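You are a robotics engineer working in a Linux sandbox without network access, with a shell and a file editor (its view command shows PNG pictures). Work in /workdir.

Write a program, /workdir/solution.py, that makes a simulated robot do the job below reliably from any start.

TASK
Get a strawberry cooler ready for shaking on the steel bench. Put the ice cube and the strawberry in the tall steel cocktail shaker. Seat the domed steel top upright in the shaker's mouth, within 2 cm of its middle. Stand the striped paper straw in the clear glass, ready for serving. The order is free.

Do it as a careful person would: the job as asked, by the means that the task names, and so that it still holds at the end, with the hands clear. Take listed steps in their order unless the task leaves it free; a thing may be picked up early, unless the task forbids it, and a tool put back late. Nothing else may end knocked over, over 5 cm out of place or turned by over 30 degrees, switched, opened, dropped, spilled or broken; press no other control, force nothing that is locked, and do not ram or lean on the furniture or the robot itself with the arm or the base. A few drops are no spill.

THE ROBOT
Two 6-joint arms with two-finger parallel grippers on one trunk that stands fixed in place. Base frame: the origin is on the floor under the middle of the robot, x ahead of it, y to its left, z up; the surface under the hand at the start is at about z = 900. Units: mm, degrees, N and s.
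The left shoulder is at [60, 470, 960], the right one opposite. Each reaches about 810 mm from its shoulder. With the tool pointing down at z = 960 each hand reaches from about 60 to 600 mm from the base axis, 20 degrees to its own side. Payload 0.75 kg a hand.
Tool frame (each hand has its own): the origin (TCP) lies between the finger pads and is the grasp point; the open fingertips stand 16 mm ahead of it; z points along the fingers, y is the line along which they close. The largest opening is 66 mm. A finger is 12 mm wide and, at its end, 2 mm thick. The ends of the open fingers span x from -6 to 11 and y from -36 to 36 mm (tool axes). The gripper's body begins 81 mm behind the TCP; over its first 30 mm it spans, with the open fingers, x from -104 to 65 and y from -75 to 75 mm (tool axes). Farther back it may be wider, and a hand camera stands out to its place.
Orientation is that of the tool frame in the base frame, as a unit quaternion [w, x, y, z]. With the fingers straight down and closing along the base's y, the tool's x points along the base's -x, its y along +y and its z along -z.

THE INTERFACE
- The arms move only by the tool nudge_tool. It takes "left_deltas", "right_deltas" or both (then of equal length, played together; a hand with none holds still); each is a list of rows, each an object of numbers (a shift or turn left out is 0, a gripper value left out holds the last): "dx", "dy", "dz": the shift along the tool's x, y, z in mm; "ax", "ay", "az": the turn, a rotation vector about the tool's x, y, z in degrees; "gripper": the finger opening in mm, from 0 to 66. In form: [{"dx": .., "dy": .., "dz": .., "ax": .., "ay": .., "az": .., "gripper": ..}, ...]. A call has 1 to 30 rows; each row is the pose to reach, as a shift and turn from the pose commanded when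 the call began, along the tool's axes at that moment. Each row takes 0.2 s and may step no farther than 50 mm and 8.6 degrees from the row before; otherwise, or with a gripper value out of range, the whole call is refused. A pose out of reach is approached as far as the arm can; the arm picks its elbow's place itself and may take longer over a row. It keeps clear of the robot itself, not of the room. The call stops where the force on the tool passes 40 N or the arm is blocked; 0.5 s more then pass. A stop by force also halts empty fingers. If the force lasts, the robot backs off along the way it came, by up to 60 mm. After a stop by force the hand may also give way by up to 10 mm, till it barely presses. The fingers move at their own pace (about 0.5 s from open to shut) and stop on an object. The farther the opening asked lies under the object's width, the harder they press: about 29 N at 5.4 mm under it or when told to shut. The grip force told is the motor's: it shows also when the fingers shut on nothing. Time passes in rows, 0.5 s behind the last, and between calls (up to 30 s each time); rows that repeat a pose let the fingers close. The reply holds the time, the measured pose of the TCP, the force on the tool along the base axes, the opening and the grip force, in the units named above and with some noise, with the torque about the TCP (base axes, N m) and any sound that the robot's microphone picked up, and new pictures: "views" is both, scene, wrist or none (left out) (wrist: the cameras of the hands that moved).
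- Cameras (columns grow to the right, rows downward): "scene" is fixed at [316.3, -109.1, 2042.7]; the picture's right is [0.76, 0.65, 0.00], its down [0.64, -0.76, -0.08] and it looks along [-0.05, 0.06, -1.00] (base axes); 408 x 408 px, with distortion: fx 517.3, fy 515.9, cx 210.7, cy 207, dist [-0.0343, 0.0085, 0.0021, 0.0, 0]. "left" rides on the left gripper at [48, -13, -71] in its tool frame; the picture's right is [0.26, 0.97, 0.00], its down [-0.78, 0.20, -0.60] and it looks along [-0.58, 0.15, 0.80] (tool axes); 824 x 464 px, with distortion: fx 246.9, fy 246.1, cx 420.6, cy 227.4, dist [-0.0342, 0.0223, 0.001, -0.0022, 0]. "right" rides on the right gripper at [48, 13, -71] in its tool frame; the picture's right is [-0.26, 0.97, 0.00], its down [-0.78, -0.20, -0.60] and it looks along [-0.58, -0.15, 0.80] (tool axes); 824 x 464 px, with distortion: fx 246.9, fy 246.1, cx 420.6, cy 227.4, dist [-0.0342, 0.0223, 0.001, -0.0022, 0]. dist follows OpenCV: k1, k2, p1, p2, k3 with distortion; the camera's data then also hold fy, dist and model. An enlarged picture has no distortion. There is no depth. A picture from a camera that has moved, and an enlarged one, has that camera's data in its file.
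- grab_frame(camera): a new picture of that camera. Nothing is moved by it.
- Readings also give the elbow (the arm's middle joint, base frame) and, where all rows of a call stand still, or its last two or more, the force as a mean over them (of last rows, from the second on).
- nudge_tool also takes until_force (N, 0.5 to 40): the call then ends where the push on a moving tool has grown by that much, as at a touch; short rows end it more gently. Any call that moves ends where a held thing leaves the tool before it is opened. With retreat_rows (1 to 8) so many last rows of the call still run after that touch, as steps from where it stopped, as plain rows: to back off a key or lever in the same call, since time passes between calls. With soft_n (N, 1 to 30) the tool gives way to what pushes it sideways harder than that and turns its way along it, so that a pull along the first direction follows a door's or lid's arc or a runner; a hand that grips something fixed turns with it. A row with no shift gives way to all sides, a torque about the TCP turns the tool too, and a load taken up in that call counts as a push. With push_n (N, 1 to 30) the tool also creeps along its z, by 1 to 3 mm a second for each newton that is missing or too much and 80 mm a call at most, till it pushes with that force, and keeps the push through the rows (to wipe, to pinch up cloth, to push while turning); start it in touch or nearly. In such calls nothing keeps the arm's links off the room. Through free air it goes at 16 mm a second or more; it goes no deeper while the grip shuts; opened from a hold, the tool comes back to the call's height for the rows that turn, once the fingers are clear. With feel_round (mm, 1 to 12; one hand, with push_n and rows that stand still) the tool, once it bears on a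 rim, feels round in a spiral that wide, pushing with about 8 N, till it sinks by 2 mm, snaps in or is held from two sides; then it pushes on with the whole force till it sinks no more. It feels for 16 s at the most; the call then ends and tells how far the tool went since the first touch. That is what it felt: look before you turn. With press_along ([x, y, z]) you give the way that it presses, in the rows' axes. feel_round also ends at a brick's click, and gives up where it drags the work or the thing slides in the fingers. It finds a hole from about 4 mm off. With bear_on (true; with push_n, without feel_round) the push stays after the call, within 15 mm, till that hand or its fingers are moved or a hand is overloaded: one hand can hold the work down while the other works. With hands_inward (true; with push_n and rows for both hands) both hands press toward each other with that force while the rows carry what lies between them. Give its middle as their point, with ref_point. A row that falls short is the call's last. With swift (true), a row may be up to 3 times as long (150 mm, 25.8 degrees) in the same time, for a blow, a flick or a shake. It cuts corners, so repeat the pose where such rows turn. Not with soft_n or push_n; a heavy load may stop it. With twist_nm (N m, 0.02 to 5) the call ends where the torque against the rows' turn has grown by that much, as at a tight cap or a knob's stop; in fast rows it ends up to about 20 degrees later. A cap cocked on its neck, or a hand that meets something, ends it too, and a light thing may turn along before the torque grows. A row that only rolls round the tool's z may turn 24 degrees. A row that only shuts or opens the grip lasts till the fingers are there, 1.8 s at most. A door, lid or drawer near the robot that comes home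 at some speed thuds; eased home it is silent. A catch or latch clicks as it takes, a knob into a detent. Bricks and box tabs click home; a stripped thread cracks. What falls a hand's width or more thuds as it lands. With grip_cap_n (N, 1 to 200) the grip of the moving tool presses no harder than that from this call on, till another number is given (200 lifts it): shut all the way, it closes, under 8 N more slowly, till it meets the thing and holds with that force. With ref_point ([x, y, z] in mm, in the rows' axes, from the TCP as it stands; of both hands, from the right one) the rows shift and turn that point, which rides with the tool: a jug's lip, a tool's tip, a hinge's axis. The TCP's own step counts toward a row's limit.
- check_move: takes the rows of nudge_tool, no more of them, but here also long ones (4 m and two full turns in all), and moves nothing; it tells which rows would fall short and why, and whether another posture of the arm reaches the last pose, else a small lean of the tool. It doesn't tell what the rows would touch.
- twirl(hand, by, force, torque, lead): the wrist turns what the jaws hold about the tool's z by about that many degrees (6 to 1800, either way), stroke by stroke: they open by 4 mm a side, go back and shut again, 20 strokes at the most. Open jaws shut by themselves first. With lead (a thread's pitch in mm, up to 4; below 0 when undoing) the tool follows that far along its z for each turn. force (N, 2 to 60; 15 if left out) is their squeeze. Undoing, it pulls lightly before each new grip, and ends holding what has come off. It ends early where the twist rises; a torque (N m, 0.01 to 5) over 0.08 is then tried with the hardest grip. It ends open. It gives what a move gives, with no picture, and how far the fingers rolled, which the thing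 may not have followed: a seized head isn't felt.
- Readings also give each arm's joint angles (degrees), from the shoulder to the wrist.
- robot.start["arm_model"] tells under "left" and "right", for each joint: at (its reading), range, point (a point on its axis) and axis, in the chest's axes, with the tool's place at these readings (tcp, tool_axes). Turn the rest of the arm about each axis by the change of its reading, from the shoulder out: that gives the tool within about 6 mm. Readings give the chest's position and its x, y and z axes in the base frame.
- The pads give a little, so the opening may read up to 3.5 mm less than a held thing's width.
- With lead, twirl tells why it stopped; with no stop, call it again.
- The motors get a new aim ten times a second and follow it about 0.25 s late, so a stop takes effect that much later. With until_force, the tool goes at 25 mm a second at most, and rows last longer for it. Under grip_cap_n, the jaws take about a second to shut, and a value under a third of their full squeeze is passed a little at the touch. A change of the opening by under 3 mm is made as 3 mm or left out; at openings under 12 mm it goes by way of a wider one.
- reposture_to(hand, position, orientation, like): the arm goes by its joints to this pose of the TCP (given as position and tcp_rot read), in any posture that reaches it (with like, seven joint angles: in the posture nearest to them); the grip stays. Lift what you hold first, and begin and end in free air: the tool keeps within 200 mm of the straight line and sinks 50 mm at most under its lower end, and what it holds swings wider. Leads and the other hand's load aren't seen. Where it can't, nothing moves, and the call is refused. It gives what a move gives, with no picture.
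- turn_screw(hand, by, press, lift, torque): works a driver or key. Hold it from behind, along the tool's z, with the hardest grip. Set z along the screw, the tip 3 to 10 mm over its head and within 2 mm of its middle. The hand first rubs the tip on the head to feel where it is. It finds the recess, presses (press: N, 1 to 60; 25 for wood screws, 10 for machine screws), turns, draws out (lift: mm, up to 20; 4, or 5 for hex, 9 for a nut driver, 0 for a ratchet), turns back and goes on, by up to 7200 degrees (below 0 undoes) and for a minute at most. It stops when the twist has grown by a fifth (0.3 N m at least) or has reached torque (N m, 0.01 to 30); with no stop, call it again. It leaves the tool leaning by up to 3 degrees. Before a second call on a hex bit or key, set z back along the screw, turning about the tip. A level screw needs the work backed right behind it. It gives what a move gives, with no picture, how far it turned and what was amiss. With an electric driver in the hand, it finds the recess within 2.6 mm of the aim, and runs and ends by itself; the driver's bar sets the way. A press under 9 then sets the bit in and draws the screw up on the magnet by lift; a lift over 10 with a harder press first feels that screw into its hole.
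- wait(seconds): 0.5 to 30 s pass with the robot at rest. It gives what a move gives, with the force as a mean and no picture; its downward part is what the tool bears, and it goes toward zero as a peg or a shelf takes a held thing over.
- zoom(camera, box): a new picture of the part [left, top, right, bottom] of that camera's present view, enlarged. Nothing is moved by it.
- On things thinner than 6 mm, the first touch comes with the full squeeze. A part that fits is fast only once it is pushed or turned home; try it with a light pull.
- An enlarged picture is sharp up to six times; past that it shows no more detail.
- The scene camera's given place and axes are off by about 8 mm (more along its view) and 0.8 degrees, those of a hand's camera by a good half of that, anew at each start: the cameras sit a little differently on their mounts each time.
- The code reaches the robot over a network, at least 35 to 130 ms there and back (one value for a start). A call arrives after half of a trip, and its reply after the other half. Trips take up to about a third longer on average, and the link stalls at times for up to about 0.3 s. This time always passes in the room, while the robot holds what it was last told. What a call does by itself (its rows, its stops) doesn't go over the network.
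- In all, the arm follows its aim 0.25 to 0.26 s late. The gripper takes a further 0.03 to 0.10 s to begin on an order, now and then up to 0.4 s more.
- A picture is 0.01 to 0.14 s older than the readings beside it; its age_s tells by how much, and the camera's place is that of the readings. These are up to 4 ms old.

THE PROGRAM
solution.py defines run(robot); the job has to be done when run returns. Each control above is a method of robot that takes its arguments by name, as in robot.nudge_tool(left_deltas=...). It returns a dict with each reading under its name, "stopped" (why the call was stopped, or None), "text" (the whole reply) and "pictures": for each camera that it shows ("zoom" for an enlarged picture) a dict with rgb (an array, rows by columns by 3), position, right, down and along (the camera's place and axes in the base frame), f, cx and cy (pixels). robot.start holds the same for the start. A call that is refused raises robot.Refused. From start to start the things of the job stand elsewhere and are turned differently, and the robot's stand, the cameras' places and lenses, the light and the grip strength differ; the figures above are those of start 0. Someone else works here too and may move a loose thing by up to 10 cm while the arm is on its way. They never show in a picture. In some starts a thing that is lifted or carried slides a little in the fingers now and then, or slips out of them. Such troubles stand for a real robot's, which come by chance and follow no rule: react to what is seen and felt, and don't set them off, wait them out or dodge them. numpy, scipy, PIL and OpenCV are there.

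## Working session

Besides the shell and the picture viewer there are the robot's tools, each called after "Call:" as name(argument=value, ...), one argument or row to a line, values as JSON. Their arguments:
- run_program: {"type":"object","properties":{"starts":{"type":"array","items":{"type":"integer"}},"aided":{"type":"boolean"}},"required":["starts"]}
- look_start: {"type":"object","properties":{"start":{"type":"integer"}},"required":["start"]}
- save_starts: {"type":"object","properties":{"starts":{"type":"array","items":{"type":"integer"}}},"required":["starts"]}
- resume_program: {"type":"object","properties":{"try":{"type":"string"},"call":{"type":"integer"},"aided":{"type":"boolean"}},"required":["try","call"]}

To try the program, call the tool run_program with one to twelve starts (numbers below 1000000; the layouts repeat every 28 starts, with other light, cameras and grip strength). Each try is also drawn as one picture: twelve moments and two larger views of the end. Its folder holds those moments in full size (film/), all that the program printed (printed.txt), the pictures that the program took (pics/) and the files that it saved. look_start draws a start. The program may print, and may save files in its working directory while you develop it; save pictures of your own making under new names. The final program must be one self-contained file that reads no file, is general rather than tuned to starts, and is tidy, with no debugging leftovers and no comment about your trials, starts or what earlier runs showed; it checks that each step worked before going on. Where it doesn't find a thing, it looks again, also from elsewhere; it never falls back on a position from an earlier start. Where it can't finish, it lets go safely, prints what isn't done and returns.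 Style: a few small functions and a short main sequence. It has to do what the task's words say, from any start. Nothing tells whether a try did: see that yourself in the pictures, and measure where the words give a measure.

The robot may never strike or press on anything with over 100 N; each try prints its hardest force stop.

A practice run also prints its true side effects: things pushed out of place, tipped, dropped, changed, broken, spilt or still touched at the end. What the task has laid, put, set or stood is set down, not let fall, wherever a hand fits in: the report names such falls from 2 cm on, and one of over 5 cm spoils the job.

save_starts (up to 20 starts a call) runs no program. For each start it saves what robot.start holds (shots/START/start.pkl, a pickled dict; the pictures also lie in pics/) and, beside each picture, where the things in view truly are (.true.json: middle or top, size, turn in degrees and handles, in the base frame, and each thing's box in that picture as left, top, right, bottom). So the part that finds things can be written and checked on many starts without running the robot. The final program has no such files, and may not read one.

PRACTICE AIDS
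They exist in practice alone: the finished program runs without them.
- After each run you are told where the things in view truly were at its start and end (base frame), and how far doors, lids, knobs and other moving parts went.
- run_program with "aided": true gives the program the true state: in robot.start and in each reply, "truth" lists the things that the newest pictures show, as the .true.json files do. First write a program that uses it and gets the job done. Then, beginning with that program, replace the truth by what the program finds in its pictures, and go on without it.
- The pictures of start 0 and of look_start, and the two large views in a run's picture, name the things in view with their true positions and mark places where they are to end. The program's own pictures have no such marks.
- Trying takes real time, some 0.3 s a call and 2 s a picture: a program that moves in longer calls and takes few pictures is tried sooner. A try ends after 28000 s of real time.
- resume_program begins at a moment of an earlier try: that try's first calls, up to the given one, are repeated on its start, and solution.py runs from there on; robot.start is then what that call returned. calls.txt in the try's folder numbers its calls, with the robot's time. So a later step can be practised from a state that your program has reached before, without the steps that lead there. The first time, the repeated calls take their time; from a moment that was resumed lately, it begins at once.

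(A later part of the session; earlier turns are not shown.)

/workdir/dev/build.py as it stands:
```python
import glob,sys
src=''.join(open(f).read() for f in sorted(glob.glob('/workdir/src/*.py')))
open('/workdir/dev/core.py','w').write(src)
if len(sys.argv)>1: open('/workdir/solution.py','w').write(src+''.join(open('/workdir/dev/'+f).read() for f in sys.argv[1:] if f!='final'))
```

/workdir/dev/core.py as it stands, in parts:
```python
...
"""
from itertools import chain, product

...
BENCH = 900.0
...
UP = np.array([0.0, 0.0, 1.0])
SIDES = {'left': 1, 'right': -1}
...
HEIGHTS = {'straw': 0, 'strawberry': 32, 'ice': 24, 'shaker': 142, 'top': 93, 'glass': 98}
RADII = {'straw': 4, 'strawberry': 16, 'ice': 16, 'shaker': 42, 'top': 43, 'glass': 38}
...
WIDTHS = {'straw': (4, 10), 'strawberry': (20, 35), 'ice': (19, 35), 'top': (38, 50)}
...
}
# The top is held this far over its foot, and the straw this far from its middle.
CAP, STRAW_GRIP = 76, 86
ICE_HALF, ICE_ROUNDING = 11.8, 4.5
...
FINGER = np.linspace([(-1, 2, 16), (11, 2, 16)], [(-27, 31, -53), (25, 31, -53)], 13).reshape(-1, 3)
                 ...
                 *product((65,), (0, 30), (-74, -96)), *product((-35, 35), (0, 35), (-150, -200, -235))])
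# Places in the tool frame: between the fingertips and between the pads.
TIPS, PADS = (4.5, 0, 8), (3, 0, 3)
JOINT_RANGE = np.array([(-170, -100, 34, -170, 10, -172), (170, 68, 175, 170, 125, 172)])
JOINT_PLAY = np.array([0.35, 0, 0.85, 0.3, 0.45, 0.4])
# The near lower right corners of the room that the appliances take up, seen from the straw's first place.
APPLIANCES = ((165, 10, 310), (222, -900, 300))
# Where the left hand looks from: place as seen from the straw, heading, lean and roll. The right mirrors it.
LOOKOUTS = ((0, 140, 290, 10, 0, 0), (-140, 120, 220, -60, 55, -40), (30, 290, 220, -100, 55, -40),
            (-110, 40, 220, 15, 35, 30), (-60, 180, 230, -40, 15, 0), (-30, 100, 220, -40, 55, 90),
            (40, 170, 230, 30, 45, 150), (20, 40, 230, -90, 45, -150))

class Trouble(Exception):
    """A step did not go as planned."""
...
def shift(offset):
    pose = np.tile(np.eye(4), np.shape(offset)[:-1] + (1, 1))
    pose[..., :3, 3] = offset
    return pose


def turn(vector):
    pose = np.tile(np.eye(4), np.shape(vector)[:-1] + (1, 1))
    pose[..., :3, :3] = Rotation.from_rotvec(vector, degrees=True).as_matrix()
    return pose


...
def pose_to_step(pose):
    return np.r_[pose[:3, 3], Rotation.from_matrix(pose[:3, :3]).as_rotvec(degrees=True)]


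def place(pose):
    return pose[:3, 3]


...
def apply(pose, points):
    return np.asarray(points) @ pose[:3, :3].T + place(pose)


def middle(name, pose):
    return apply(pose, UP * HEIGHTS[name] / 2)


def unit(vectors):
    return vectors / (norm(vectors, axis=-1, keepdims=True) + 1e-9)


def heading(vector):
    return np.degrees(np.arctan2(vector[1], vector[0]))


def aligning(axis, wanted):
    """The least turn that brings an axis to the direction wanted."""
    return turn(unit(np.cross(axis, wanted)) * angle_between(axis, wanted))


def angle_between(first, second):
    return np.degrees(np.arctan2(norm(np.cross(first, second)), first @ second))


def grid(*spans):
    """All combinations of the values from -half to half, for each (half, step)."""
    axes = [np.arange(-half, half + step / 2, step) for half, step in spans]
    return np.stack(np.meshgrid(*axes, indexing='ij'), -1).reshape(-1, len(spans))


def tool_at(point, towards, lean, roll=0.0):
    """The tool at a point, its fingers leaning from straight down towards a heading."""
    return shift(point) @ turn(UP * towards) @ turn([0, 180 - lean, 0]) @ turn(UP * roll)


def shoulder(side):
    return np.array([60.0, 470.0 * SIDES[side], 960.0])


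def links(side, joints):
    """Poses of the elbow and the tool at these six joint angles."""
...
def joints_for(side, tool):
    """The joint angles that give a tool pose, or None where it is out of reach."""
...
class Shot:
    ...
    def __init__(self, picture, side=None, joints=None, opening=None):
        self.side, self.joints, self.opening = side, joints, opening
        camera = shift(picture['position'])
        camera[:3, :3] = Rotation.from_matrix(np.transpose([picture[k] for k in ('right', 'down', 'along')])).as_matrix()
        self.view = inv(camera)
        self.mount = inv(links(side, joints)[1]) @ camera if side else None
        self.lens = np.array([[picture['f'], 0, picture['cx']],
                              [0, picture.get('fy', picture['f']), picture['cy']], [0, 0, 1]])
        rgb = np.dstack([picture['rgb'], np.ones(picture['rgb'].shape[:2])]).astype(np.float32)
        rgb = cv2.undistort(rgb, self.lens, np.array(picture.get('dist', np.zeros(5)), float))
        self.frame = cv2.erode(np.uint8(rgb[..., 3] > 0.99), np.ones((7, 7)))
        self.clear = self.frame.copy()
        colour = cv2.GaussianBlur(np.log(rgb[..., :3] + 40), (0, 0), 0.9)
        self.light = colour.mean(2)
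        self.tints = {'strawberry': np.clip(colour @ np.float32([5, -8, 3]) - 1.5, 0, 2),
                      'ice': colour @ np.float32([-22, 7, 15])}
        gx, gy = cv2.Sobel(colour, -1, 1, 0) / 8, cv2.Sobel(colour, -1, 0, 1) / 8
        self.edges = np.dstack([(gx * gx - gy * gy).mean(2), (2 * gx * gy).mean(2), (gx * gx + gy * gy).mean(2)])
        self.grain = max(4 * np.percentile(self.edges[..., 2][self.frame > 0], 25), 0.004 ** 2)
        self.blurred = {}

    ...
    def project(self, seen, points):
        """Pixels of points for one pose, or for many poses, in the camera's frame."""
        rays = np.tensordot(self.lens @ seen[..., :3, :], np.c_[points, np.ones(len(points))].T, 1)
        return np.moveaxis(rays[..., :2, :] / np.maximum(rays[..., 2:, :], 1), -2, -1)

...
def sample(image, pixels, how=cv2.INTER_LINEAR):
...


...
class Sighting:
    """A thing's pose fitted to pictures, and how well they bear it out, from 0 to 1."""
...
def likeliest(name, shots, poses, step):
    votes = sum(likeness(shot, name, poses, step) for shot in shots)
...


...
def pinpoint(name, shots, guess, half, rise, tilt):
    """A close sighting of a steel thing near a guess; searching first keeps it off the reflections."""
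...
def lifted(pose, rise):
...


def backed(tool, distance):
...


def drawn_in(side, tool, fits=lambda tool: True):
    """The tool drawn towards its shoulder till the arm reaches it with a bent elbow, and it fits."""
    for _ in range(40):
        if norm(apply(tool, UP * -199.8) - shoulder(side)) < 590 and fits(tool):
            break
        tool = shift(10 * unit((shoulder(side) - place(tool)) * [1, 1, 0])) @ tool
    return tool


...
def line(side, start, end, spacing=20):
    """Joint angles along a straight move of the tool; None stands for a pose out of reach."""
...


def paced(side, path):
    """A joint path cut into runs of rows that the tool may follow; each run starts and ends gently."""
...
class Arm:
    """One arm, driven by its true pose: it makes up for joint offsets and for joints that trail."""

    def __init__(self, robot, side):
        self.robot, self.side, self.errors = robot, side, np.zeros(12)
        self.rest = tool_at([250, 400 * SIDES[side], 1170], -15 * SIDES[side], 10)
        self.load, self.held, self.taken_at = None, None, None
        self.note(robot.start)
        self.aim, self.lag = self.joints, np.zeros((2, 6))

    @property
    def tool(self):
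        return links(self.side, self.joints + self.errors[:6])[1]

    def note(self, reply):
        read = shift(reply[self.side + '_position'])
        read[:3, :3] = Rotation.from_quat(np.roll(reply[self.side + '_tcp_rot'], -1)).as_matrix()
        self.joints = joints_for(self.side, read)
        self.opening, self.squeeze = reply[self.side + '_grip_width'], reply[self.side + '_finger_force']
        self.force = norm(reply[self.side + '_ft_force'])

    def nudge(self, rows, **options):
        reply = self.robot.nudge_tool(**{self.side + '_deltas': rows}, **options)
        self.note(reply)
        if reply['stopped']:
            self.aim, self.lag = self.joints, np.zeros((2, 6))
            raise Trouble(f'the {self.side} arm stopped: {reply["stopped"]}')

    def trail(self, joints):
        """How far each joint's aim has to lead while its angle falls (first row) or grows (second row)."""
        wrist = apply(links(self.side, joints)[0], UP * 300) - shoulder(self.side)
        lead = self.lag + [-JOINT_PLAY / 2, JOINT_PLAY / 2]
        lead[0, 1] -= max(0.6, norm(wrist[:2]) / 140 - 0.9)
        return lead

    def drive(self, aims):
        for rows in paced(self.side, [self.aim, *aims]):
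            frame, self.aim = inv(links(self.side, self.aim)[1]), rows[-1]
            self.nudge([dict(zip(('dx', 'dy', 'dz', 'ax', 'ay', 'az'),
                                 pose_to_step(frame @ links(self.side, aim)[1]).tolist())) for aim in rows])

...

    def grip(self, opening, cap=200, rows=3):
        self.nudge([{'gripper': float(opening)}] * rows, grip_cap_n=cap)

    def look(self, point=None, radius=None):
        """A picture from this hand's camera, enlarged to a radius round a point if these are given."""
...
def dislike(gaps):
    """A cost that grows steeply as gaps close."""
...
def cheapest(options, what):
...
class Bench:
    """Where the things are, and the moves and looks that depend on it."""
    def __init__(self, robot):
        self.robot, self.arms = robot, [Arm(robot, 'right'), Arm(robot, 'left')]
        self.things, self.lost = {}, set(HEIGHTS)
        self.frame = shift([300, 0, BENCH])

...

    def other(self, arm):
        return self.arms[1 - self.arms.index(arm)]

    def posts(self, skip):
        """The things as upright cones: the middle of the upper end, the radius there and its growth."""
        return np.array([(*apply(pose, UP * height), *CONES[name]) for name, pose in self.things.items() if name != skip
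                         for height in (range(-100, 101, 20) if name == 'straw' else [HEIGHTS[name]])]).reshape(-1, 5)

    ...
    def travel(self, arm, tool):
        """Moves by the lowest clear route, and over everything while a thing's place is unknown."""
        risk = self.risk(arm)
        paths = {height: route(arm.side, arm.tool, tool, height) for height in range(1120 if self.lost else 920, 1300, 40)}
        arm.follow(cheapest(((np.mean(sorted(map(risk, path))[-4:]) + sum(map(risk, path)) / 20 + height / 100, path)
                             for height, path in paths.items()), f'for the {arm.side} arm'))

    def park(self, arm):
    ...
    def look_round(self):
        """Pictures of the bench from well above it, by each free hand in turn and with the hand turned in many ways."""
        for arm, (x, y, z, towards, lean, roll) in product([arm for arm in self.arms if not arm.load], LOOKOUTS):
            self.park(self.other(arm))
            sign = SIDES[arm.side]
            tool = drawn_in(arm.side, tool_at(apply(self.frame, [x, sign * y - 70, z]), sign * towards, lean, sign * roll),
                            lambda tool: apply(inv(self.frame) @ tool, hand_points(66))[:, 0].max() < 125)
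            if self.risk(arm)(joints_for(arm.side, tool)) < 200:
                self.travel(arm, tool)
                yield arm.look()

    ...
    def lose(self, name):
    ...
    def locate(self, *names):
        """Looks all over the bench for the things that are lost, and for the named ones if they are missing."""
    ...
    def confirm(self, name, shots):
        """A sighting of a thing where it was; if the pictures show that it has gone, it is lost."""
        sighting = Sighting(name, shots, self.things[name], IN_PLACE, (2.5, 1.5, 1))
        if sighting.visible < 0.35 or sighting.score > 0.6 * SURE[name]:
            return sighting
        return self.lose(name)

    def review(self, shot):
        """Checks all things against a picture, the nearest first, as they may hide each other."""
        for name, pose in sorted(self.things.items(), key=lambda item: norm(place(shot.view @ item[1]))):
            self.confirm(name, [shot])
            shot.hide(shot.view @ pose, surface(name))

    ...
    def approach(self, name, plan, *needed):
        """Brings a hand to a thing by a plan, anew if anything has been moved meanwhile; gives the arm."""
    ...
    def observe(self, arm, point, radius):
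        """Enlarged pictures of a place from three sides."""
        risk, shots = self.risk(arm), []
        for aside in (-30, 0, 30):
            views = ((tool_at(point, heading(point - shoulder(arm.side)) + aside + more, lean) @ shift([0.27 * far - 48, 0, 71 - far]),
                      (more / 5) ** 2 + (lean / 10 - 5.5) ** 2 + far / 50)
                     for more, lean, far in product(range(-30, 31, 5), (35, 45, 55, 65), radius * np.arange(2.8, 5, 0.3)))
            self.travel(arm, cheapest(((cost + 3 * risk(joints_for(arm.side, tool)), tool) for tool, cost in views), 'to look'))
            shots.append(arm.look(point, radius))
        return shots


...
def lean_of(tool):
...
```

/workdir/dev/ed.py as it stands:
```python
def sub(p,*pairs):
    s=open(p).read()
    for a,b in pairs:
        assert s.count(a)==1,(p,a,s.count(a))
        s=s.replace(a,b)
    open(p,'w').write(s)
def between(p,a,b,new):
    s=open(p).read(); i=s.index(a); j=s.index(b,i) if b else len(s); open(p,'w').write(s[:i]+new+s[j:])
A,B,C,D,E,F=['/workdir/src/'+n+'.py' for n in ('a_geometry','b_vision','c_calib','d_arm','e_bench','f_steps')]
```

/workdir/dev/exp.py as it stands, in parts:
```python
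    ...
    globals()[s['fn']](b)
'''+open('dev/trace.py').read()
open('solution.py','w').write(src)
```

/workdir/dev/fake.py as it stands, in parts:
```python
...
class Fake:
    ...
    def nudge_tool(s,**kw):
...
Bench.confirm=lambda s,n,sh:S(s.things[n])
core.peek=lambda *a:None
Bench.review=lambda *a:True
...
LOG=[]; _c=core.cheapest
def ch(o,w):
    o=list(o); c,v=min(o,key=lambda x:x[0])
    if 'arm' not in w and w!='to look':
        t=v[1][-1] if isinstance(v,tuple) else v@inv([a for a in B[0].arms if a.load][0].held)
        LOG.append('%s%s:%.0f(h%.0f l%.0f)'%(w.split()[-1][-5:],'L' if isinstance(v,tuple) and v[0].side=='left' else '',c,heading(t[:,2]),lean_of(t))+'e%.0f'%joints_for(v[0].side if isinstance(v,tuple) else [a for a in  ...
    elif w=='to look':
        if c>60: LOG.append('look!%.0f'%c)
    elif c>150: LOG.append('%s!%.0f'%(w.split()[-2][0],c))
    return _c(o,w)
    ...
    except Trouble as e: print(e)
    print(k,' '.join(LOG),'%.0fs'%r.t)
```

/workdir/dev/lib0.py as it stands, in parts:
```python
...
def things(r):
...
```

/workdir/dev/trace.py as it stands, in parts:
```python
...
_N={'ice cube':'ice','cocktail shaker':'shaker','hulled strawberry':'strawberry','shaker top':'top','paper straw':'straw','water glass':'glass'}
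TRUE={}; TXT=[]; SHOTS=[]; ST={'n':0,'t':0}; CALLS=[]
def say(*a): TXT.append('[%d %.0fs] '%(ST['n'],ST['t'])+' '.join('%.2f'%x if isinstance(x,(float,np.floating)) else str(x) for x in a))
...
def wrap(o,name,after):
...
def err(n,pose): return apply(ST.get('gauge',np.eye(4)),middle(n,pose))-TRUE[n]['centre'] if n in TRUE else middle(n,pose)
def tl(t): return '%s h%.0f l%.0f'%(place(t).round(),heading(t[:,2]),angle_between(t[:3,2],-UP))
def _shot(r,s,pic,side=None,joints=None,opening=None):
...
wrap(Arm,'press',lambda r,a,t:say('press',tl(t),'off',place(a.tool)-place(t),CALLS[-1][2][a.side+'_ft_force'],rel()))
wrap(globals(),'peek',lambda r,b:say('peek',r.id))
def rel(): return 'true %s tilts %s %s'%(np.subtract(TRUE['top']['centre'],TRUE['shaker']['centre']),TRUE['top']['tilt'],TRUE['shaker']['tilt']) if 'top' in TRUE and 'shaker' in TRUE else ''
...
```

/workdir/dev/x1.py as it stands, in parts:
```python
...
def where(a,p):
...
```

```bash
cd /workdir && cp -r src dev/src_026 && cat > dev/t.py <<'E'
from ed import *
# ---- geometry
between(A,'def aligning','def angle_between','')
sub(A,("from itertools import","from functools import partial\nfrom itertools import"),
("JOINT_RANGE = np.array([(-170, -100, 34,","JOINT_RANGE = np.array([(-170, -100, 42,"),
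("# The top is held this far over its foot, and the straw this far from its middle.\nCAP, STRAW_GRIP = 76, 86",
 "# How far the top sinks into the mouth, how far over its foot it is held, and the straw how far from its middle.\nPLUG, CAP, STRAW_GRIP = 10, 76, 86"),
("# The near lower right corners","# How far the edge of the bench lies before the straw's first place.\nEDGE = 68\n# The near lower right corners"))
sub(B,("""        colour = cv2.GaussianBlur(np.log""","""        self.colour = colour = cv2.GaussianBlur(np.log"""))
# ---- arm
sub(D,("< 590 and","< 578 and"))
between(D,'    def nudge(self','    def trail(self','''    def nudge(self, rows, **options):
        """Plays rows; False if a force cut them short."""
        reply = self.robot.nudge_tool(**{self.side + '_deltas': rows}, **options)
        self.note(reply)
        if reply['stopped']:
            self.aim = self.joints
            if 'force' not in reply['stopped']:
                raise Trouble(f'the {self.side} arm {reply["stopped"]}')
        return not reply['stopped']

''')
between(D,'    def drive(self','    def grip(self','''    def send(self, aims):
        for rows in paced(self.side, [self.aim, *aims]):
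            frame, self.aim = inv(links(self.side, self.aim)[1]), rows[-1]
            steps = [pose_to_step(frame @ links(self.side, aim)[1]).tolist() for aim in rows]
            if not self.nudge([dict(zip(('dx', 'dy', 'dz', 'ax', 'ay', 'az'), step)) for step in steps]):
                return False
        return True

    def drive(self, path, learning):
        """Drives through true joint angles and learns from where the joints come to rest; False if stopped."""
        if any(joints is None for joints in path):
            raise Trouble('a pose is out of reach')
        start = goal = turned = self.joints
        aims, growing = [self.aim], np.zeros(6, int)
        for joints in path - self.errors[:6]:
            moving = abs(joints - goal) > 0.04
            turned = np.where(moving & (growing != (joints > goal)), goal, turned)
            growing, goal = np.where(moving, joints > goal, growing), np.where(moving, joints, goal)
            aims.append(np.where(moving, goal + np.choose(growing, self.trail(goal)), aims[-1]))
        arrived = self.send(aims)
        telling = np.array([1 - growing, growing]) * (goal != start) * (turned == start) | (abs(goal - turned) > 4)
        self.lag = self.lag + arrived * telling * np.clip(learning * (goal - self.joints), -0.4, 0.4)
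        return arrived

    def follow(self, path):
        """Drives along a path. The joints' friction alone can stop it, so it goes on while that gains ground."""
        remaining = np.inf
        while not self.drive(path, 0.7):
            gaps = norm(path - self.errors[:6] - self.joints, axis=1)
            if gaps[-1] > remaining - 1:
                raise Trouble(f'the {self.side} arm is blocked')
            path, remaining = path[gaps.argmin():], gaps[-1]

    def move(self, tool, within=np.inf):
        """Moves the tool in a straight line."""
        self.goal = tool
        self.follow(line(self.side, self.tool, tool, 60))
        self.settle(within)

    def settle(self, within):
        """Corrects till the tool is within some millimetres of its last goal."""
        for attempt in range(7):
            if norm((place(self.tool) - place(self.goal)) * [1, 1, 0.6]) < within + attempt ** 2 / 40:
                return
            self.follow(line(self.side, self.tool, self.goal, 60))

    def press(self, tool):
        """Moves towards a pose that may be blocked; gives the height by which the tool stays over it."""
        self.drive(line(self.side, self.tool, tool, 60), 0)
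        return self.tool[2, 3] - tool[2, 3]

    def ease_off(self):
        self.send([self.joints + self.trail(self.joints).mean(0)])

''')
sub(D,("self.aim, self.lag = self.joints, np.zeros((2, 6))\n\n    @property","self.goal, self.aim, self.lag = self.tool, self.joints, np.zeros((2, 6))\n\n    @property"),
("def grip(self, opening, cap=200, rows=3):\n        self.nudge([{'gripper': float(opening)}] * rows,","def grip(self, opening, cap=200):\n        self.nudge([{'gripper': float(opening)}] * 3,"))
# ---- bench
sub(E,("self.things, self.lost = {}, set(HEIGHTS)","self.things, self.lost, self.closed = {}, set(HEIGHTS), False"),
("    def other(self, arm):",'''    @property
    def mouth(self):
        return place(self.things['shaker']) * [1, 1, 0] + UP * (BENCH + HEIGHTS['shaker'])

    @property
    def standing(self):
        """The things on the bench, and the top on the shaker once that is closed."""
        if self.closed and 'shaker' in self.things:
            return {**self.things, 'top': shift(self.mouth - UP * PLUG)}
        return self.things

    @property
    def ceiling(self):
        """The height at which the tool passes over everything on the bench."""
        return BENCH + (290 if self.closed else 220)

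    def other(self, arm):'''),
("    def posts(self, skip):",'''    def overhang(self, point):
        """How far a point lies beyond the edge of the bench."""
        return -EDGE - apply(inv(self.frame), point)[0]

    def posts(self, skip):'''),
("for name, pose in self.things.items() if name != skip","for name, pose in self.standing.items() if name != skip"),
("range(1120 if self.lost else 920, 1300, 40)","np.arange(self.ceiling if self.lost else 920, 1340, 40)"),
("tool_at(apply(self.frame, [x, sign * y - 70, z]),","tool_at(apply(self.frame, [x, sign * y - 70, z + self.ceiling - BENCH]),"),
("sighting.visible < 0.35","sighting.visible < 0.45"),
("""sorted(self.things.items(), key=lambda item: norm(place(shot.view @ item[1]))):
            self.confirm(name, [shot])""","""sorted(self.standing.items(), key=lambda item: norm(place(shot.view @ item[1]))):
            if name in self.things:
                self.confirm(name, [shot])"""))
sub(A,("""((0, 140, 290, 10, 0, 0), (-140, 120, 220, -60, 55, -40), (30, 290, 220, -100, 55, -40),
            (-110, 40, 220, 15, 35, 30), (-60, 180, 230, -40, 15, 0), (-30, 100, 220, -40, 55, 90),
            (40, 170, 230, 30, 45, 150), (20, 40, 230, -90, 45, -150))""","""((0, 140, 70, 10, 0, 0), (-140, 120, 0, -60, 55, -40), (30, 290, 0, -100, 55, -40),
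            (-110, 40, 0, 15, 35, 30), (-60, 180, 10, -40, 15, 0), (-30, 100, 0, -40, 55, 90),
            (40, 170, 10, 30, 45, 150), (20, 40, 10, -90, 45, -150))"""))
open(E,'a').write('''
    def look_inside(self, arm):
        """The colours on the floor of the shaker, seen from straight above."""
        risk, views = self.risk(arm), []
        outward = unit((self.mouth - shoulder(arm.side)) * [1, 1, 0])
        for aside, lean, roll, rise in product(range(-40, 41, 20), range(-10, 71, 10), range(-180, 180, 30), (130, 170)):
            tool = tool_at(self.mouth - 15 * outward + UP * rise, heading(outward) + aside, lean, roll) @ shift(-CAMERA)
            x, y, z = -tool[2, :3]
            if -2 < x / z < -0.1 and abs(y) < (0.5 if x / z > -0.3 else 0.05):
                joints = joints_for(arm.side, tool)
                views.append((3 * risk(joints) + abs(roll) / 20 + abs(aside) / 20, tool))
        self.travel(arm, cheapest(views, 'to look into the shaker'))
        floor = self.mouth - UP * (HEIGHTS['shaker'] - 15)
        shot = arm.look(floor, 70)
        disc = grid((28, 1), (28, 1), (0, 1))
        return sample(shot.colour, shot.project(shot.view, floor + disc[norm(disc, axis=1) < 28])[None])[0]
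''')
sub(E,("shift([0.27 * far - 48, 0, 71 - far])","shift(far * np.array([0.27, 0, -1]) - CAMERA)"))
sub(A,("# Places in the tool frame: between the fingertips and between the pads.\nTIPS, PADS = (4.5, 0, 8), (3, 0, 3)","# Places in the tool frame: between the fingertips, between the pads, and the camera.\nTIPS, PADS, CAMERA = np.array([(4.5, 0, 8), (3, 0, 3), (48, 0, -71)])"))
E
python3 dev/t.py && cat > src/f_steps.py <<'E'


# ---------------------------------------------------------------- planning

def tilt_of(pose):
    return angle_between(pose[:3, 2], UP)


def pinches(point, in_tool, headings, leans):
    """Tool poses that have a place between the fingers at a point."""
    return [tool_at(point, towards, lean) @ shift(-in_tool) for towards, lean in product(headings, leans)]


def awkwardness(arm, risk, tools):
    """The worst risk of some tool poses, and a cost for fingers that point across the arm."""
    across = angle_between(tools[0][:3, 2] * [1, 1, 0], (place(tools[0]) - shoulder(arm.side)) * [1, 1, 0])
    return (across / 25) ** 2 + max(risk(joints_for(arm.side, tool)) for tool in tools)


def grasps(bench, arm, name, tools, opening):
    """For each tool pose, the cost and the stops of getting there along the fingers."""
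    risk = bench.risk(arm, opening, name)
    for tool in tools:
        stops = [backed(tool, distance) for distance in (130, 55, 15, 0)]
        yield awkwardness(arm, risk, stops + [backed(tool, 90), lifted(tool, 40)]), (arm, stops, opening)


def releases(bench, arm):
    """The costs and stops of bringing the fingertips down into the shaker's mouth; deeper is better."""
    risk = bench.risk(arm, 38, 'shaker')
    for depth, lean, towards in product((19, 12, 5, -2), range(10, 61, 5), -SIDES[arm.side] * np.arange(-10, 91, 10)):
        tool, = pinches(bench.mouth + apply(turn(UP * towards), [13, 0, -depth]), TIPS, [towards], [lean])
        points = apply(tool, FINGER + [0, 19, 0]) - bench.mouth
        gap = np.maximum(RADII['shaker'] - 1 - norm(points[:, :2], axis=1), points[:, 2]).min()
        stops = [backed(lifted(tool, depth + 40), 80), lifted(tool, depth + 40), tool]
        yield awkwardness(arm, risk, stops) + dislike(3 * gap) - depth + lean / 5, (arm, stops, None)


def settings(bench, arm, held, poses, rise):
    """The costs of setting a load down from some way above, at one of some poses turned about the vertical."""
    risk = bench.risk(arm, 66, 'straw')
    for (spot, attitude), angle in product(poses, range(0, 360, 10)):
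        pose = shift(spot) @ turn(UP * angle) @ attitude
        yield awkwardness(arm, risk, [lifted(pose, up) @ inv(held) for up in (0, rise)]), pose


def stands(bench, arm, held):
    """The costs of standing the straw in the middle of the glass, leaning a little towards the rim."""
    floor = place(bench.things['glass']) + UP * 14
    return settings(bench, arm, held, [(floor, turn([0, tilt, 0]) @ shift(UP * -100)) for tilt in (165, 195)], 115)


def plan_release(bench, _):
    return cheapest((option for arm in bench.arms if arm.load for option in releases(bench, arm)), 'into the shaker')


def plan_morsel(bench, name):
    pose, options = bench.things[name], []
    for arm in bench.arms:
        onward = min(cost for cost, _ in releases(bench, arm))
        for skew, lean in product(range(-40, 41, 10), range(10, 51, 5)):
            tools = pinches(place(pose) + UP * 12.5, TIPS, heading(pose[:, 0]) + skew + np.arange(0, 360, 90), [lean])
            extra = onward + (lean / 10 - 2) ** 2 + (name == 'ice') * (skew / 5) ** 4
            options += [(cost + extra, way) for cost, way in grasps(bench, arm, name, tools, 42 if name == 'ice' else 46)]
    return cheapest(options, f'to the {name}')


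def plan_top(bench, name):
    options = []
    for arm, lean in product(bench.arms, range(25, 81, 5)):
        seats = pinches(bench.mouth + UP * CAP, PADS, range(-90, 91, 10), [lean])
        onward = min(cost for cost, _ in grasps(bench, arm, name, seats, 66)) + (lean / 10 - 3.5) ** 2
        tools = pinches(apply(bench.things[name], UP * CAP), PADS, range(-120, 121, 10), [lean])
        options += [(cost + onward, way) for cost, way in grasps(bench, arm, name, tools, 66)]
    return cheapest(options, 'to the top')


def both_ways(straw):
    return straw, straw @ turn([180, 0, 0])


def plan_straw(bench, name):
    """The straw is taken by one end, best where it juts over the edge and the fingers can reach well round it."""
    options = []
    for arm, straw, (about, lean) in product(bench.arms, both_ways(bench.things[name]),
                                             ((0, 45), (0, 33), (0, 15), (0, 0), (180, 0), (180, 15))):
        end = apply(straw, UP * -STRAW_GRIP)
        tool, = pinches(end, UP * 12, [heading(straw[:, 2]) + about], [lean])
        extra = 60 * (arm.side == 'right')
        if bench.overhang(end) < 10:
            tool, extra = lifted(tool, BENCH + 1.3 - apply(tool, FINGER)[:, 2].min()), extra + 100
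        extra += min(cost for cost, _ in stands(bench, arm, inv(tool) @ straw))
        options += [(cost + extra, way) for cost, way in grasps(bench, arm, name, [tool], 30)]
    return cheapest(options, 'to the straw')


# ---------------------------------------------------------------- taking and letting go

def may_hold(arm):
    least, most = WIDTHS[arm.load]
    return least < arm.opening < most


def check_hold(arm, squeeze=0.35):
    if not may_hold(arm) or arm.squeeze < squeeze:
        raise Trouble(f'the {arm.load} is not firmly in the fingers')


def take(bench, arm, name):
    """Notes that the shut fingers have a thing, lifts it a little and checks the hold."""
    arm.load, arm.held, arm.taken_at = name, inv(arm.tool) @ bench.things.pop(name), arm.tool
    for rise in (12, 40):
        check_hold(arm)
        arm.move(lifted(arm.taken_at, rise))
    check_hold(arm)


def let_go(bench):
    """Sets back whatever a hand may still hold, and opens that hand."""
    for arm in bench.arms:
        if arm.load:
            if may_hold(arm):
                bench.park(bench.other(arm))
                bench.travel(arm, lifted(arm.taken_at, 40))
                arm.move(lifted(arm.taken_at, 1), 2)
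            arm.grip(min(arm.opening + 20, 66))
            bench.lose(arm.load)
            arm.load = None
            arm.move(backed(arm.tool, 60))
            arm.grip(66)


# ---------------------------------------------------------------- the ice and the strawberry

def shows(name, colours):
    """Whether a good part of these colours is brighter (the ice) or redder (the strawberry) than the rest."""
    tint = colours @ {'ice': (1.5, 1.5, 1.5), 'strawberry': (8, -8, 0)}[name]
    return np.percentile(tint, 95) - np.median(tint) > 1


def put_in_shaker(name, bench):
    arm = bench.approach(name, plan_morsel, 'shaker')
    arm.grip(0, 10 if name == 'ice' else 3)
    take(bench, arm, name)
    bench.approach('shaker', plan_release)
    check_hold(arm)
    arm.grip(arm.opening + 8)
    arm.load = None
    arm.move(lifted(arm.tool, bench.mouth[2] + 45 - arm.tool[2, 3]))
    arm.grip(66)
    if not shows(name, bench.look_inside(arm)):
        raise Trouble(f'the {name} was not seen in the shaker')


# ---------------------------------------------------------------- the top

def sight_mouth(bench, watcher, top):
    """The pose of the top, which is expected at a pose over the shaker; None unless both are seen."""
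    shots = bench.observe(watcher, bench.mouth + UP * 18, 85)
    bench.things['shaker'] = pinpoint('shaker', shots, shift(bench.mouth - UP * HEIGHTS['shaker']), 16, 0, 0).pose
    sighting = pinpoint('top', shots, top, 12, 10, 9)
    return sighting.pose if bench.confirm('shaker', shots) and sighting.margin > -0.05 else None


def line_up(bench, arm):
    """Holds the top upright just over the mouth, as the other hand sees it; gives its pose on the rim."""
    for attempt in range(6):
        bench.locate('shaker')
        seat = cheapest(settings(bench, arm, arm.held, [(bench.mouth, np.eye(4))], 30), 'onto the shaker')
        bench.travel(arm, lifted(seat, 25) @ inv(arm.held))
        arm.move(lifted(seat, 16) @ inv(arm.held), 2)
        top = sight_mouth(bench, bench.other(arm), arm.tool @ arm.held)
        check_hold(arm)
        if top is not None:
            arm.held = inv(arm.tool) @ top
            if tilt_of(top) < 3 + attempt / 2:
                return shift(bench.mouth - place(seat)) @ seat
    raise Trouble('the top was not seen upright over the shaker')


def push_in(arm, tool):
    """Lowers the top from a tool pose with it on the rim; it presses only while the top sinks. Gives the depth."""
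    arm.move(lifted(tool, 9), 1.5)
    arm.move(lifted(tool, 4), 0.9)
    for aim in range(0, 25, 4):
        depth = aim - arm.press(lifted(tool, -aim))
        if aim >= 8 and (depth < 1.5 or arm.force > 33 or PLUG - 1 < depth < aim - 5):
            break
    arm.ease_off()
    return depth


def check_seated(bench, watcher):
    for _ in range(3):
        bench.locate('shaker')
        seat = bench.standing['top']
        top = sight_mouth(bench, watcher, seat)
        if top is None:
            continue
        if tilt_of(top) < 3.5 and norm(place(top) - place(bench.standing['top'])) < 5:
            return
        bench.things['top'], bench.closed = top, False
        raise Trouble('the top is not right down in the mouth')
    raise Trouble('the top was not seen on the shaker')


def seat_top(bench):
    arm = bench.approach('top', plan_top, 'shaker')
    arm.grip(0)
    bench.closed = False
    take(bench, arm, 'top')
    for _ in range(8):
        if push_in(arm, line_up(bench, arm) @ inv(arm.held)) > 0.6 * PLUG:
            break
        arm.move(lifted(arm.tool, 20))
    else:
        raise Trouble('the top did not go into the mouth')
    arm.grip(66)
    arm.load, bench.closed = None, True
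    arm.move(backed(arm.tool, 70))
    check_seated(bench, bench.other(arm))


# ---------------------------------------------------------------- the straw

def nip(arm):
    """Shuts the fingers just onto the straw, which a full squeeze would crush.

    Their least step is about 4 mm, so they are first set to the opening from which that step ends in a light grip.
    """
    wide, ready = 18.2, 11.25
    for _ in range(25):
        arm.grip(wide, 3)
        arm.settle(1.3)
        arm.grip(np.clip(arm.opening - 7, 10.5, 12), 3)
        miss = arm.opening - ready
        wide = np.clip(wide - miss / 2, 16.5, 19.5)
        if abs(miss) < 0.37:
            arm.grip(arm.opening - 3.65, 3)
            if arm.squeeze > 1.7:
                return
            ready = max(ready - 0.15, 10.9)
    raise Trouble('the fingers found no hold on the straw')


def sight_straw(shots, poses):
    straw = Sighting('straw', shots, likeliest('straw', shots, poses, 2.5)[1], (5, 5, 5, 5, 5, 5))
    if straw.margin < -0.1:
        raise Trouble('the straw is not where it should be')
    return straw.pose


def held_straws(arm):
    """The poses of a straw that may have swung and slid in the fingers."""
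    swings = turn(grid((24, 1.2), (24, 1.2), (0, 1)))[:, None] @ shift(grid((0, 1), (0, 1), (21, 3)) + UP * STRAW_GRIP)
    return arm.tool @ arm.held @ shift(UP * -STRAW_GRIP) @ swings.reshape(-1, 4, 4)


def leaning_straws(glass):
    """The poses of a straw that stands on the floor of the glass and leans on its rim."""
    tips = grid((24, 3), (24, 3), (0, 1)) + UP * 14
    rims = turn(np.outer(range(0, 360, 5), UP))[:, :3, :3] @ [31, 0, HEIGHTS['glass']]
    halfway = unit(unit(rims[:, None] - tips) + UP).reshape(-1, 3)
    return glass @ shift(np.tile(tips, (len(rims), 1))) @ turn(180 * halfway) @ shift(UP * 100)


def hang_over_glass(bench, arm):
    """Holds the straw over the glass, as the other hand sees it; gives its pose on the glass's floor."""
    for _ in range(4):
        bench.locate('glass')
        foot, stand = place(bench.things['glass']), cheapest(stands(bench, arm, arm.held), 'into the glass')
        bench.travel(arm, lifted(stand, 115) @ inv(arm.held))
        check_hold(arm)
        shots = bench.observe(bench.other(arm), foot + UP * 145, 140)
        arm.held = inv(arm.tool) @ sight_straw(shots, held_straws(arm))
        glass = bench.confirm('glass', shots)
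        if glass:
            return shift(place(glass.pose) - foot) @ stand
    raise Trouble('the glass did not stay in sight')


def stand_straw(bench):
    arm = bench.approach('straw', plan_straw, 'glass')
    nip(arm)
    bench.things['straw'] = min(both_ways(bench.things['straw']), key=lambda straw: (inv(straw) @ arm.tool)[2, 3])
    take(bench, arm, 'straw')
    check_hold(arm, 1)
    stand = hang_over_glass(bench, arm)
    for rise in (105, 20, 0):
        arm.move(lifted(stand, rise) @ inv(arm.held), 2)
    arm.grip(24, 3)
    arm.load, bench.things['straw'] = None, stand
    arm.move(lifted(arm.tool, 60))
    arm.grip(66)
    shots = bench.observe(bench.other(arm), place(stand), 110)
    del bench.things['straw']
    bench.things['straw'] = sight_straw(shots, leaning_straws(bench.things['glass']))


# ---------------------------------------------------------------- the job

def attempt(bench, step, tries):
    """Whether a step works within some tries; before each, the hands let go of what they hold."""
    for _ in range(tries):
        try:
            let_go(bench)
            step(bench)
            return True
        except (Trouble, bench.robot.Refused) as trouble:
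            print(f'trouble: {trouble}')
    return False


def clear_hands(bench):
    for arm in bench.arms:
        bench.park(arm)


def run(robot):
    bench = Bench(robot)
    ready = attempt(bench, Bench.survey, 2)
    for task, step in (('put the ice cube in the shaker', partial(put_in_shaker, 'ice')),
                       ('put the strawberry in the shaker', partial(put_in_shaker, 'strawberry')),
                       ('seat the top', seat_top), ('stand the straw in the glass', stand_straw)):
        if not (ready and attempt(bench, step, 4)):
            print(f'not done: {task}')
    if not attempt(bench, clear_hands, 2):
        print('not done: take the hands clear')
E
cat > dev/t.py <<'E'
from ed import *
sub('dev/fake.py',("core.peek=lambda *a:None","core.shows=lambda *a:True; core.sample=lambda *a:[0]; core.nip=lambda a:a.grip(7.5)\nclass FS:\n    view=colour=0; project=lambda *a:np.zeros(2)\nArm.look=lambda s,*a:FS()\n_f=Arm.follow; OUT={}\ndef fo(a,path):\n    if a.load: OUT[a.load]=max(OUT.get(a.load,-99),*[round(B[0].overhang(middle(a.load,links(a.side,j)[1]@a.held))) for j in path])\n    _f(a,path)\nArm.follow=fo"),
("if 'arm' not in w and w!='to look':","if w=='to look into the shaker': LOG.append('in:%.0f'%c)\n    elif 'arm' not in w and w!='to look':"),
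("lean_of(t))","angle_between(t[:3,2],-UP))"),("if 'shaker' in w else","if 'into the sh' in w else"),("'%.0fs'%r.t)\n","'%.0fs'%r.t,list(OUT.values())); OUT.clear()\n"))
E
python3 dev/t.py; (python3 dev/fake.py $(seq 0 13) > dev/o1.txt 2>&1 & python3 dev/fake.py $(seq 14 27) > dev/o2.txt 2>&1; wait); cat dev/o1.txt dev/o2.txt | sed -E 's/\(h[-0-9]+ l([0-9]+)\)/,\1/g; s/haker/S/g; s/berry/B/; s/ shots//' | cut -c1-230
```

```text
0 16 [88s] ice:15,25e107 S:6,35e75d5 in:10 B:7,15e116 S:6,35e75d5 in:10 top:3,40e142 S:1,40e70 strawL:9,15e80 glass:1,90e131 299s [-99, -32, -73, -52]
1 16 [88s] ice:9,20e126 S:6,30e74d5 in:10 B:6,20e109 S:6,30e74d5 in:10 top:2,40e123 S:0,40e75 strawL:9,15e79 glass:1,90e129 291s [-99, -59, -99, -56]
2 16 [89s] ice:8,15e103 S:6,35e72d5 in:11 B:14,25e89 S:6,35e72d5 in:11 top:3,45e133 S:0,45e73 strawL:10,0e85 glass:1,105e139 306s [-46, -60, -86, -68]
3 16 [88s] ice:15,10e103 S:6,35e80d5 in:10 B:10,30e109 S:6,35e80d5 in:10 top:2,40e125 S:0,40e74 strawL:10,15e86 glass:1,90e130 290s [-42, -56, -99, -37]
4 16 [87s] ice:11,25e105 S:8,40e71d5 in:10 B:13,30e94 S:8,40e71d5 in:10 top:5,50e126 S:0,50e73 strawL:10,15e85 glass:1,90e138 297s [-54, -99, -99, -68]
5 16 [91s] ice:7,20e141 S:6,35e79d5 in:10 B:8,10e93 S:6,35e79d5 in:10 top:2,40e130 S:0,40e74 strawL:9,15e82 glass:1,90e138 295s [-21, -54, -70, -68]
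6 16 [88s] ice:20,30e107 S:7,35e71d5 in:11 B:7,20e105 S:7,35e71d5 in:11 top:3,45e117 S:0,45e73 strawL:11,15e82 glass:1,90e139 300s [-99, -65, -99, -68]
7 16 [86s] ice:19,20e100 S:19,55e67d-2 in:20 B:20,20e79 S:19,55e67d-2 in:20 top:13,60e94 S:2,60e64 strawL:8,33e67 glass:1,72e97 295s [-28, -61, -99, 10]
8 16 [88s] ice:16,30e106 S:7,35e70d5 in:10 B:11,30e104 S:7,35e70d5 in:10 top:4,45e124 S:0,45e71 strawL:7,15e76 glass:1,90e121 299s [-99, -90, -99, -15]
9 16 [89s] ice:7,20e126 S:6,35e73d5 in:11 B:14,30e108 S:6,35e73d5 in:11 top:3,45e133 S:0,45e74 strawL:8,15e78 glass:1,90e124 306s [-31, -99, -99, -68]
10 16 [88s] ice:8,25e116 S:-1,25e78d12 in:7 B:-1,20e102 S:-1,25e78d12 in:7 top:1,35e136 S:0,35e77 strawL:9,0e87 glass:1,75e126 290s [-80, -41, -81, -68]
11 16 [87s] ice:51,40e76 S:19,55e67d-2 in:24 B:32,10e68 S:19,55e67d-2 in:24 top:12,60e131 S:2,60e65 strawL:10,15e88 glass:1,90e140 303s [-99, -99, -95, -68]
12 16 [91s] ice:4,30e128 S:0,25e76d12 in:7 B:9,35e109 S:0,25e76d12 in:7 top:1,35e139 S:0,35e75 strawL:11,15e85 glass:1,90e143 298s [-65, -64, -99, -65]
13 16 [87s] ice:12,20e80 S:8,40e68d5 in:11 B:9,20e114 S:8,40e68d5 in:11 top:5,50e112 S:1,50e70 strawL:8,15e89 glass:1,90e133 299s [-25, -36, -99, -68]
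14 16 [88s] ice:6,20e116 S:6,35e76d5 in:10 B:9,30e106 S:6,35e76d5 in:10 top:2,40e118 S:0,40e71 strawL:9,15e91 glass:1,90e136 300s [-99, -43, -99, -68]
15 16 [86s] ice:63,25e75 S:8,40e70d5 in:11 B:15,30e90 S:8,40e70d5 in:11 top:5,50e130 S:0,50e71 strawL:8,15e79 glass:1,90e130 299s [-99, -99, -77, -23]
16 16 [88s] ice:7,35e135 S:-3,25e100d12 in:6 B:9,35e118 S:-3,25e100d12 in:6 top:0,35e143 S:0,35e97 strawL:11,33e74 glass:1,72e111 296s [-39, -39, -72, -4]
17 16 [87s] ice:56,20e106 S:19,55e68d-2 in:20 B:24,35e85 S:19,55e68d-2 in:20 top:12,60e114 S:2,60e65 strawL:10,15e86 glass:1,90e135 302s [-99, -99, -99, -64]
18 16 [88s] ice:14,20e129 S:13,40e63d5 in:12 B:22,40e89 S:13,40e63d5 in:12 top:7,55e116 S:0,55e73 strawL:8,15e72 glass:1,90e109 303s [-53, -99, -99, -39]
19 16 [85s] ice:7,25e120 S:6,35e78d5 in:10 B:11,30e105 S:6,35e78d5 in:10 top:2,40e117 S:0,40e73 strawL:9,33e75 glass:1,72e106 289s [-41, -99, -99, -10]
20 16 [90s] ice:8,20e126 S:8,40e70d5 in:10 B:8,20e111 S:8,40e70d5 in:10 top:5,50e116 S:0,50e72 strawL:9,15e88 glass:1,90e129 303s [-45, -51, -99, -53]
21 16 [90s] ice:2,15e107 S:-1,25e79d12 in:7 B:-1,20e129 S:-1,25e79d12 in:7 top:1,35e137 S:0,35e78 strawL:10,15e79 glass:1,90e136 292s [-99, -29, -99, -68]
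22 16 [86s] ice:20,20e98 S:19,55e69d-2 in:14 B:19,20e97 S:19,55e69d-2 in:14 top:10,60e100 S:1,60e67 strawL:8,33e76 glass:1,72e107 300s [-98, -32, -99, -68]
trouble: there is no clear way to look into the sS
Traceback (most recent call last):
  File "/workdir/dev/fake.py", line 54, in <module>
    try: core.run(r)
         ~~~~~~~~^^^
  File "/workdir/dev/core.py", line 1166, in run
    if not (ready and attempt(bench, step, 4)):
                      ~~~~~~~^^^^^^^^^^^^^^^^
  File "/workdir/dev/core.py", line 1148, in attempt
    step(bench)
    ~~~~^^^^^^^
  File "/workdir/dev/core.py", line 983, in put_in_sS
    arm = bench.approach(name, plan_morsel, 'sS')
  File "/workdir/dev/core.py", line 806, in approach
    self.locate(name, *needed)
    ~~~~~~~~~~~^^^^^^^^^^^^^^^
  File "/workdir/dev/core.py", line 767, in locate
    self.record(name, self.find(name,[-3:]))
                      ~~~~~~~~~^^^^^^^^^^^^^^^^^^
  File "/workdir/dev/core.py", line 716, in find
    return find(name,, self.centre, WORK_AREA, taken=taken)
  File "/workdir/dev/core.py", line 373, in find
    peaks = [likeliest(name,, cell @ (shift(spot) @ resting(name, yaw)), 2.5)
             ~~~~~~~~~^^^^^^^^^^^^^^^^^^^^^^^^^^^^^^^^^^^^^^^^^^^^^^^^^^^^^^^^^^^^^
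  File "/workdir/dev/core.py", line 365, in likeliest
    votes = sum(likeness(shot, name, poses, step) for shot in)
  File "/workdir/dev/core.py", line 365, in <genexpr>
    votes = sum(likeness(shot, name, poses, step) for shot in)
                ~~~~~~~~^^^^^^^^^^^^^^^^^^^^^^^^^
  File "/workdir/dev/core.py", line 280, in likeness
    seen = shot.view @ poses
           ~~~~~~~~~~^~~~~~~
ValueError: matmul: Input operand 0 does not have enough dimensions (has 0, gufunc core with signature (n?,k),(k,m?)->(n?,m?) requires 1)
```

```bash
cd /workdir && cat > dev/t.py <<'E'
from ed import *
between(E,"        for aside, lean, roll, rise in","        self.travel(arm, cheapest(views, 'to look into",'''        for aside, lean, roll in product(range(-30, 31, 15), range(-10, 71, 10), range(-160, 161, 20)):
            hand = tool_at(self.mouth, heading(outward) + aside, lean, roll) @ shift(-CAMERA)
            ahead, across = hand[2, :2] / -hand[2, 2]
            if 0.1 < ahead < 2.7 and abs(across) < 1 and not 0.3 < ahead < 5 * abs(across):
                for short, rise in product((10, 25, 40), (110, 140, 170)):
                    tool = shift(UP * rise - short * outward) @ hand
                    views.append((risk(joints_for(arm.side, tool)) + (abs(roll) + abs(aside) + 10 * short) / 50, tool))
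''')
E
python3 dev/t.py;  (python3 dev/fake.py 23 24 7 > dev/o1.txt 2>&1 & python3 dev/fake.py 25 26 27 11 > dev/o2.txt 2>&1; wait); cat dev/o1.txt dev/o2.txt | grep -v "^  " | sed -E 's/\(h[-0-9]+ l([0-9]+)\)/,\1/g; s/haker/S/g; s/berry/B/; s/ shots//' | cut -c1-230
```

```text
trouble: there is no clear way to look into the sS
Traceback (most recent call last):
ValueError: matmul: Input operand 0 does not have enough dimensions (has 0, gufunc core with signature (n?,k),(k,m?)->(n?,m?) requires 1)
25 16 [88s] ice:20,30e85 S:5,30e74d5 in:4 B:10,30e111 S:5,30e74d5 in:4 top:2,40e106 S:0,40e75 strawL:10,0e92 glass:1,75e127 288s [-32, -62, -99, -68]
26 16 [86s] ice:85,45e96 S:11,40e65d5 in:13 B:15,30e95 S:11,40e65d5 in:13 top:7,50e120 S:1,50e67 strawL:9,33e81 glass:1,72e103 285s [-99, -99, -99, -23]
27 16 [89s] ice:8,20e122 S:6,35e79d5 in:4 B:7,20e101 S:6,35e79d5 in:4 top:2,40e117 S:0,40e74 strawL:10,15e82 glass:1,90e140 283s [-99, -39, -99, -36]
11 16 [87s] ice:51,40e76 S:19,55e67d-2 in:81 B:32,10e68 S:19,55e67d-2 in:81 top:12,60e131 S:2,60e65 strawL:10,15e88 glass:1,90e140 299s [-99, -99, -95, -68]
```

```bash
cd /workdir && sed -i 's/range(-160, 161, 20))/range(-180, 180, 20))/; s/not 0.3 < ahead/not 0.4 < ahead/; s/range(-30, 31, 15), range(-10, 71, 10)/range(-30, 31, 10), range(-15, 70, 10)/' src/e_bench.py;  (python3 dev/fake.py 23 24 7 > dev/o1.txt 2>&1 & python3 dev/fake.py 16 17 22 11 > dev/o2.txt 2>&1; wait); cat dev/o1.txt dev/o2.txt | grep -v "^  " | sed -E 's/\(h[-0-9]+ l([0-9]+)\)/,\1/g; s/haker/S/g; s/berry/B/; s/ shots//' | cut -c1-230
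```

```text
23 16 [85s] ice:74,20e99 S:73,60e54d-2 in:18 B:151,50e51 S:73,60e54d-2 in:18 top:28,75e109 S:7,75e60 strawL:7,15e74 glass:1,90e106 306s [-65, -62, -99, 6]
24 16 [88s] ice:17,20e94 S:16,45e64d-2 in:8 B:16,20e115 S:16,45e64d-2 in:8 top:8,55e105 S:1,55e68 strawL:10,15e86 glass:1,90e148 298s [-30, -29, -99, -20]
7 16 [86s] ice:19,20e100 S:19,55e67d-2 in:8 B:20,20e79 S:19,55e67d-2 in:8 top:13,60e94 S:2,60e64 strawL:8,33e67 glass:1,72e97 296s [-28, -61, -99, 10]
16 16 [88s] ice:7,35e135 S:-3,25e100d12 in:4 B:9,35e118 S:-3,25e100d12 in:4 top:0,35e143 S:0,35e97 strawL:11,33e74 glass:1,72e111 290s [-39, -39, -72, -4]
17 16 [87s] ice:56,20e106 S:19,55e68d-2 in:10 B:24,35e85 S:19,55e68d-2 in:10 top:12,60e114 S:2,60e65 strawL:10,15e86 glass:1,90e135 302s [-99, -99, -99, -64]
22 16 [86s] ice:20,20e98 S:19,55e69d-2 in:8 B:19,20e97 S:19,55e69d-2 in:8 top:10,60e100 S:1,60e67 strawL:8,33e76 glass:1,72e107 301s [-98, -32, -99, -68]
11 16 [87s] ice:51,40e76 S:19,55e67d-2 in:11 B:32,10e68 S:19,55e67d-2 in:11 top:12,60e131 S:2,60e65 strawL:10,15e88 glass:1,90e140 303s [-99, -99, -95, -68]
```

```bash
cd /workdir && cat > dev/t.py <<'E'
from ed import *
sub('dev/trace.py',("wrap(globals(),'peek',lambda r,b:say('peek',r.id))","""wrap(globals(),'shows',lambda r,n,c:say('shows',n,len(SHOTS)-1,r,*[np.percentile(t,95)-np.median(t) for t in (c@(1.5,1.5,1.5),c@(8,-8,0))]))
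def _slid(r,a,*x,**k):
    if a.load in TRUE and any(_N.get(t['name'])==a.load for t in CALLS[-1][2].get('truth',[])):
        e=err(a.load,a.tool@a.held)
        if norm(e-ST.get('slid'+a.load,0))>3.5: say('  SLID',a.load,-e,'in tool',-e@a.tool[:3,:3],'tilt',TRUE[a.load]['tilt'],'grip',a.opening,a.squeeze); ST['slid'+a.load]=e
wrap(Arm,'nudge',_slid)"""))
E
python3 dev/t.py; python3 dev/build.py trace.py
```

```text
(no output)
```

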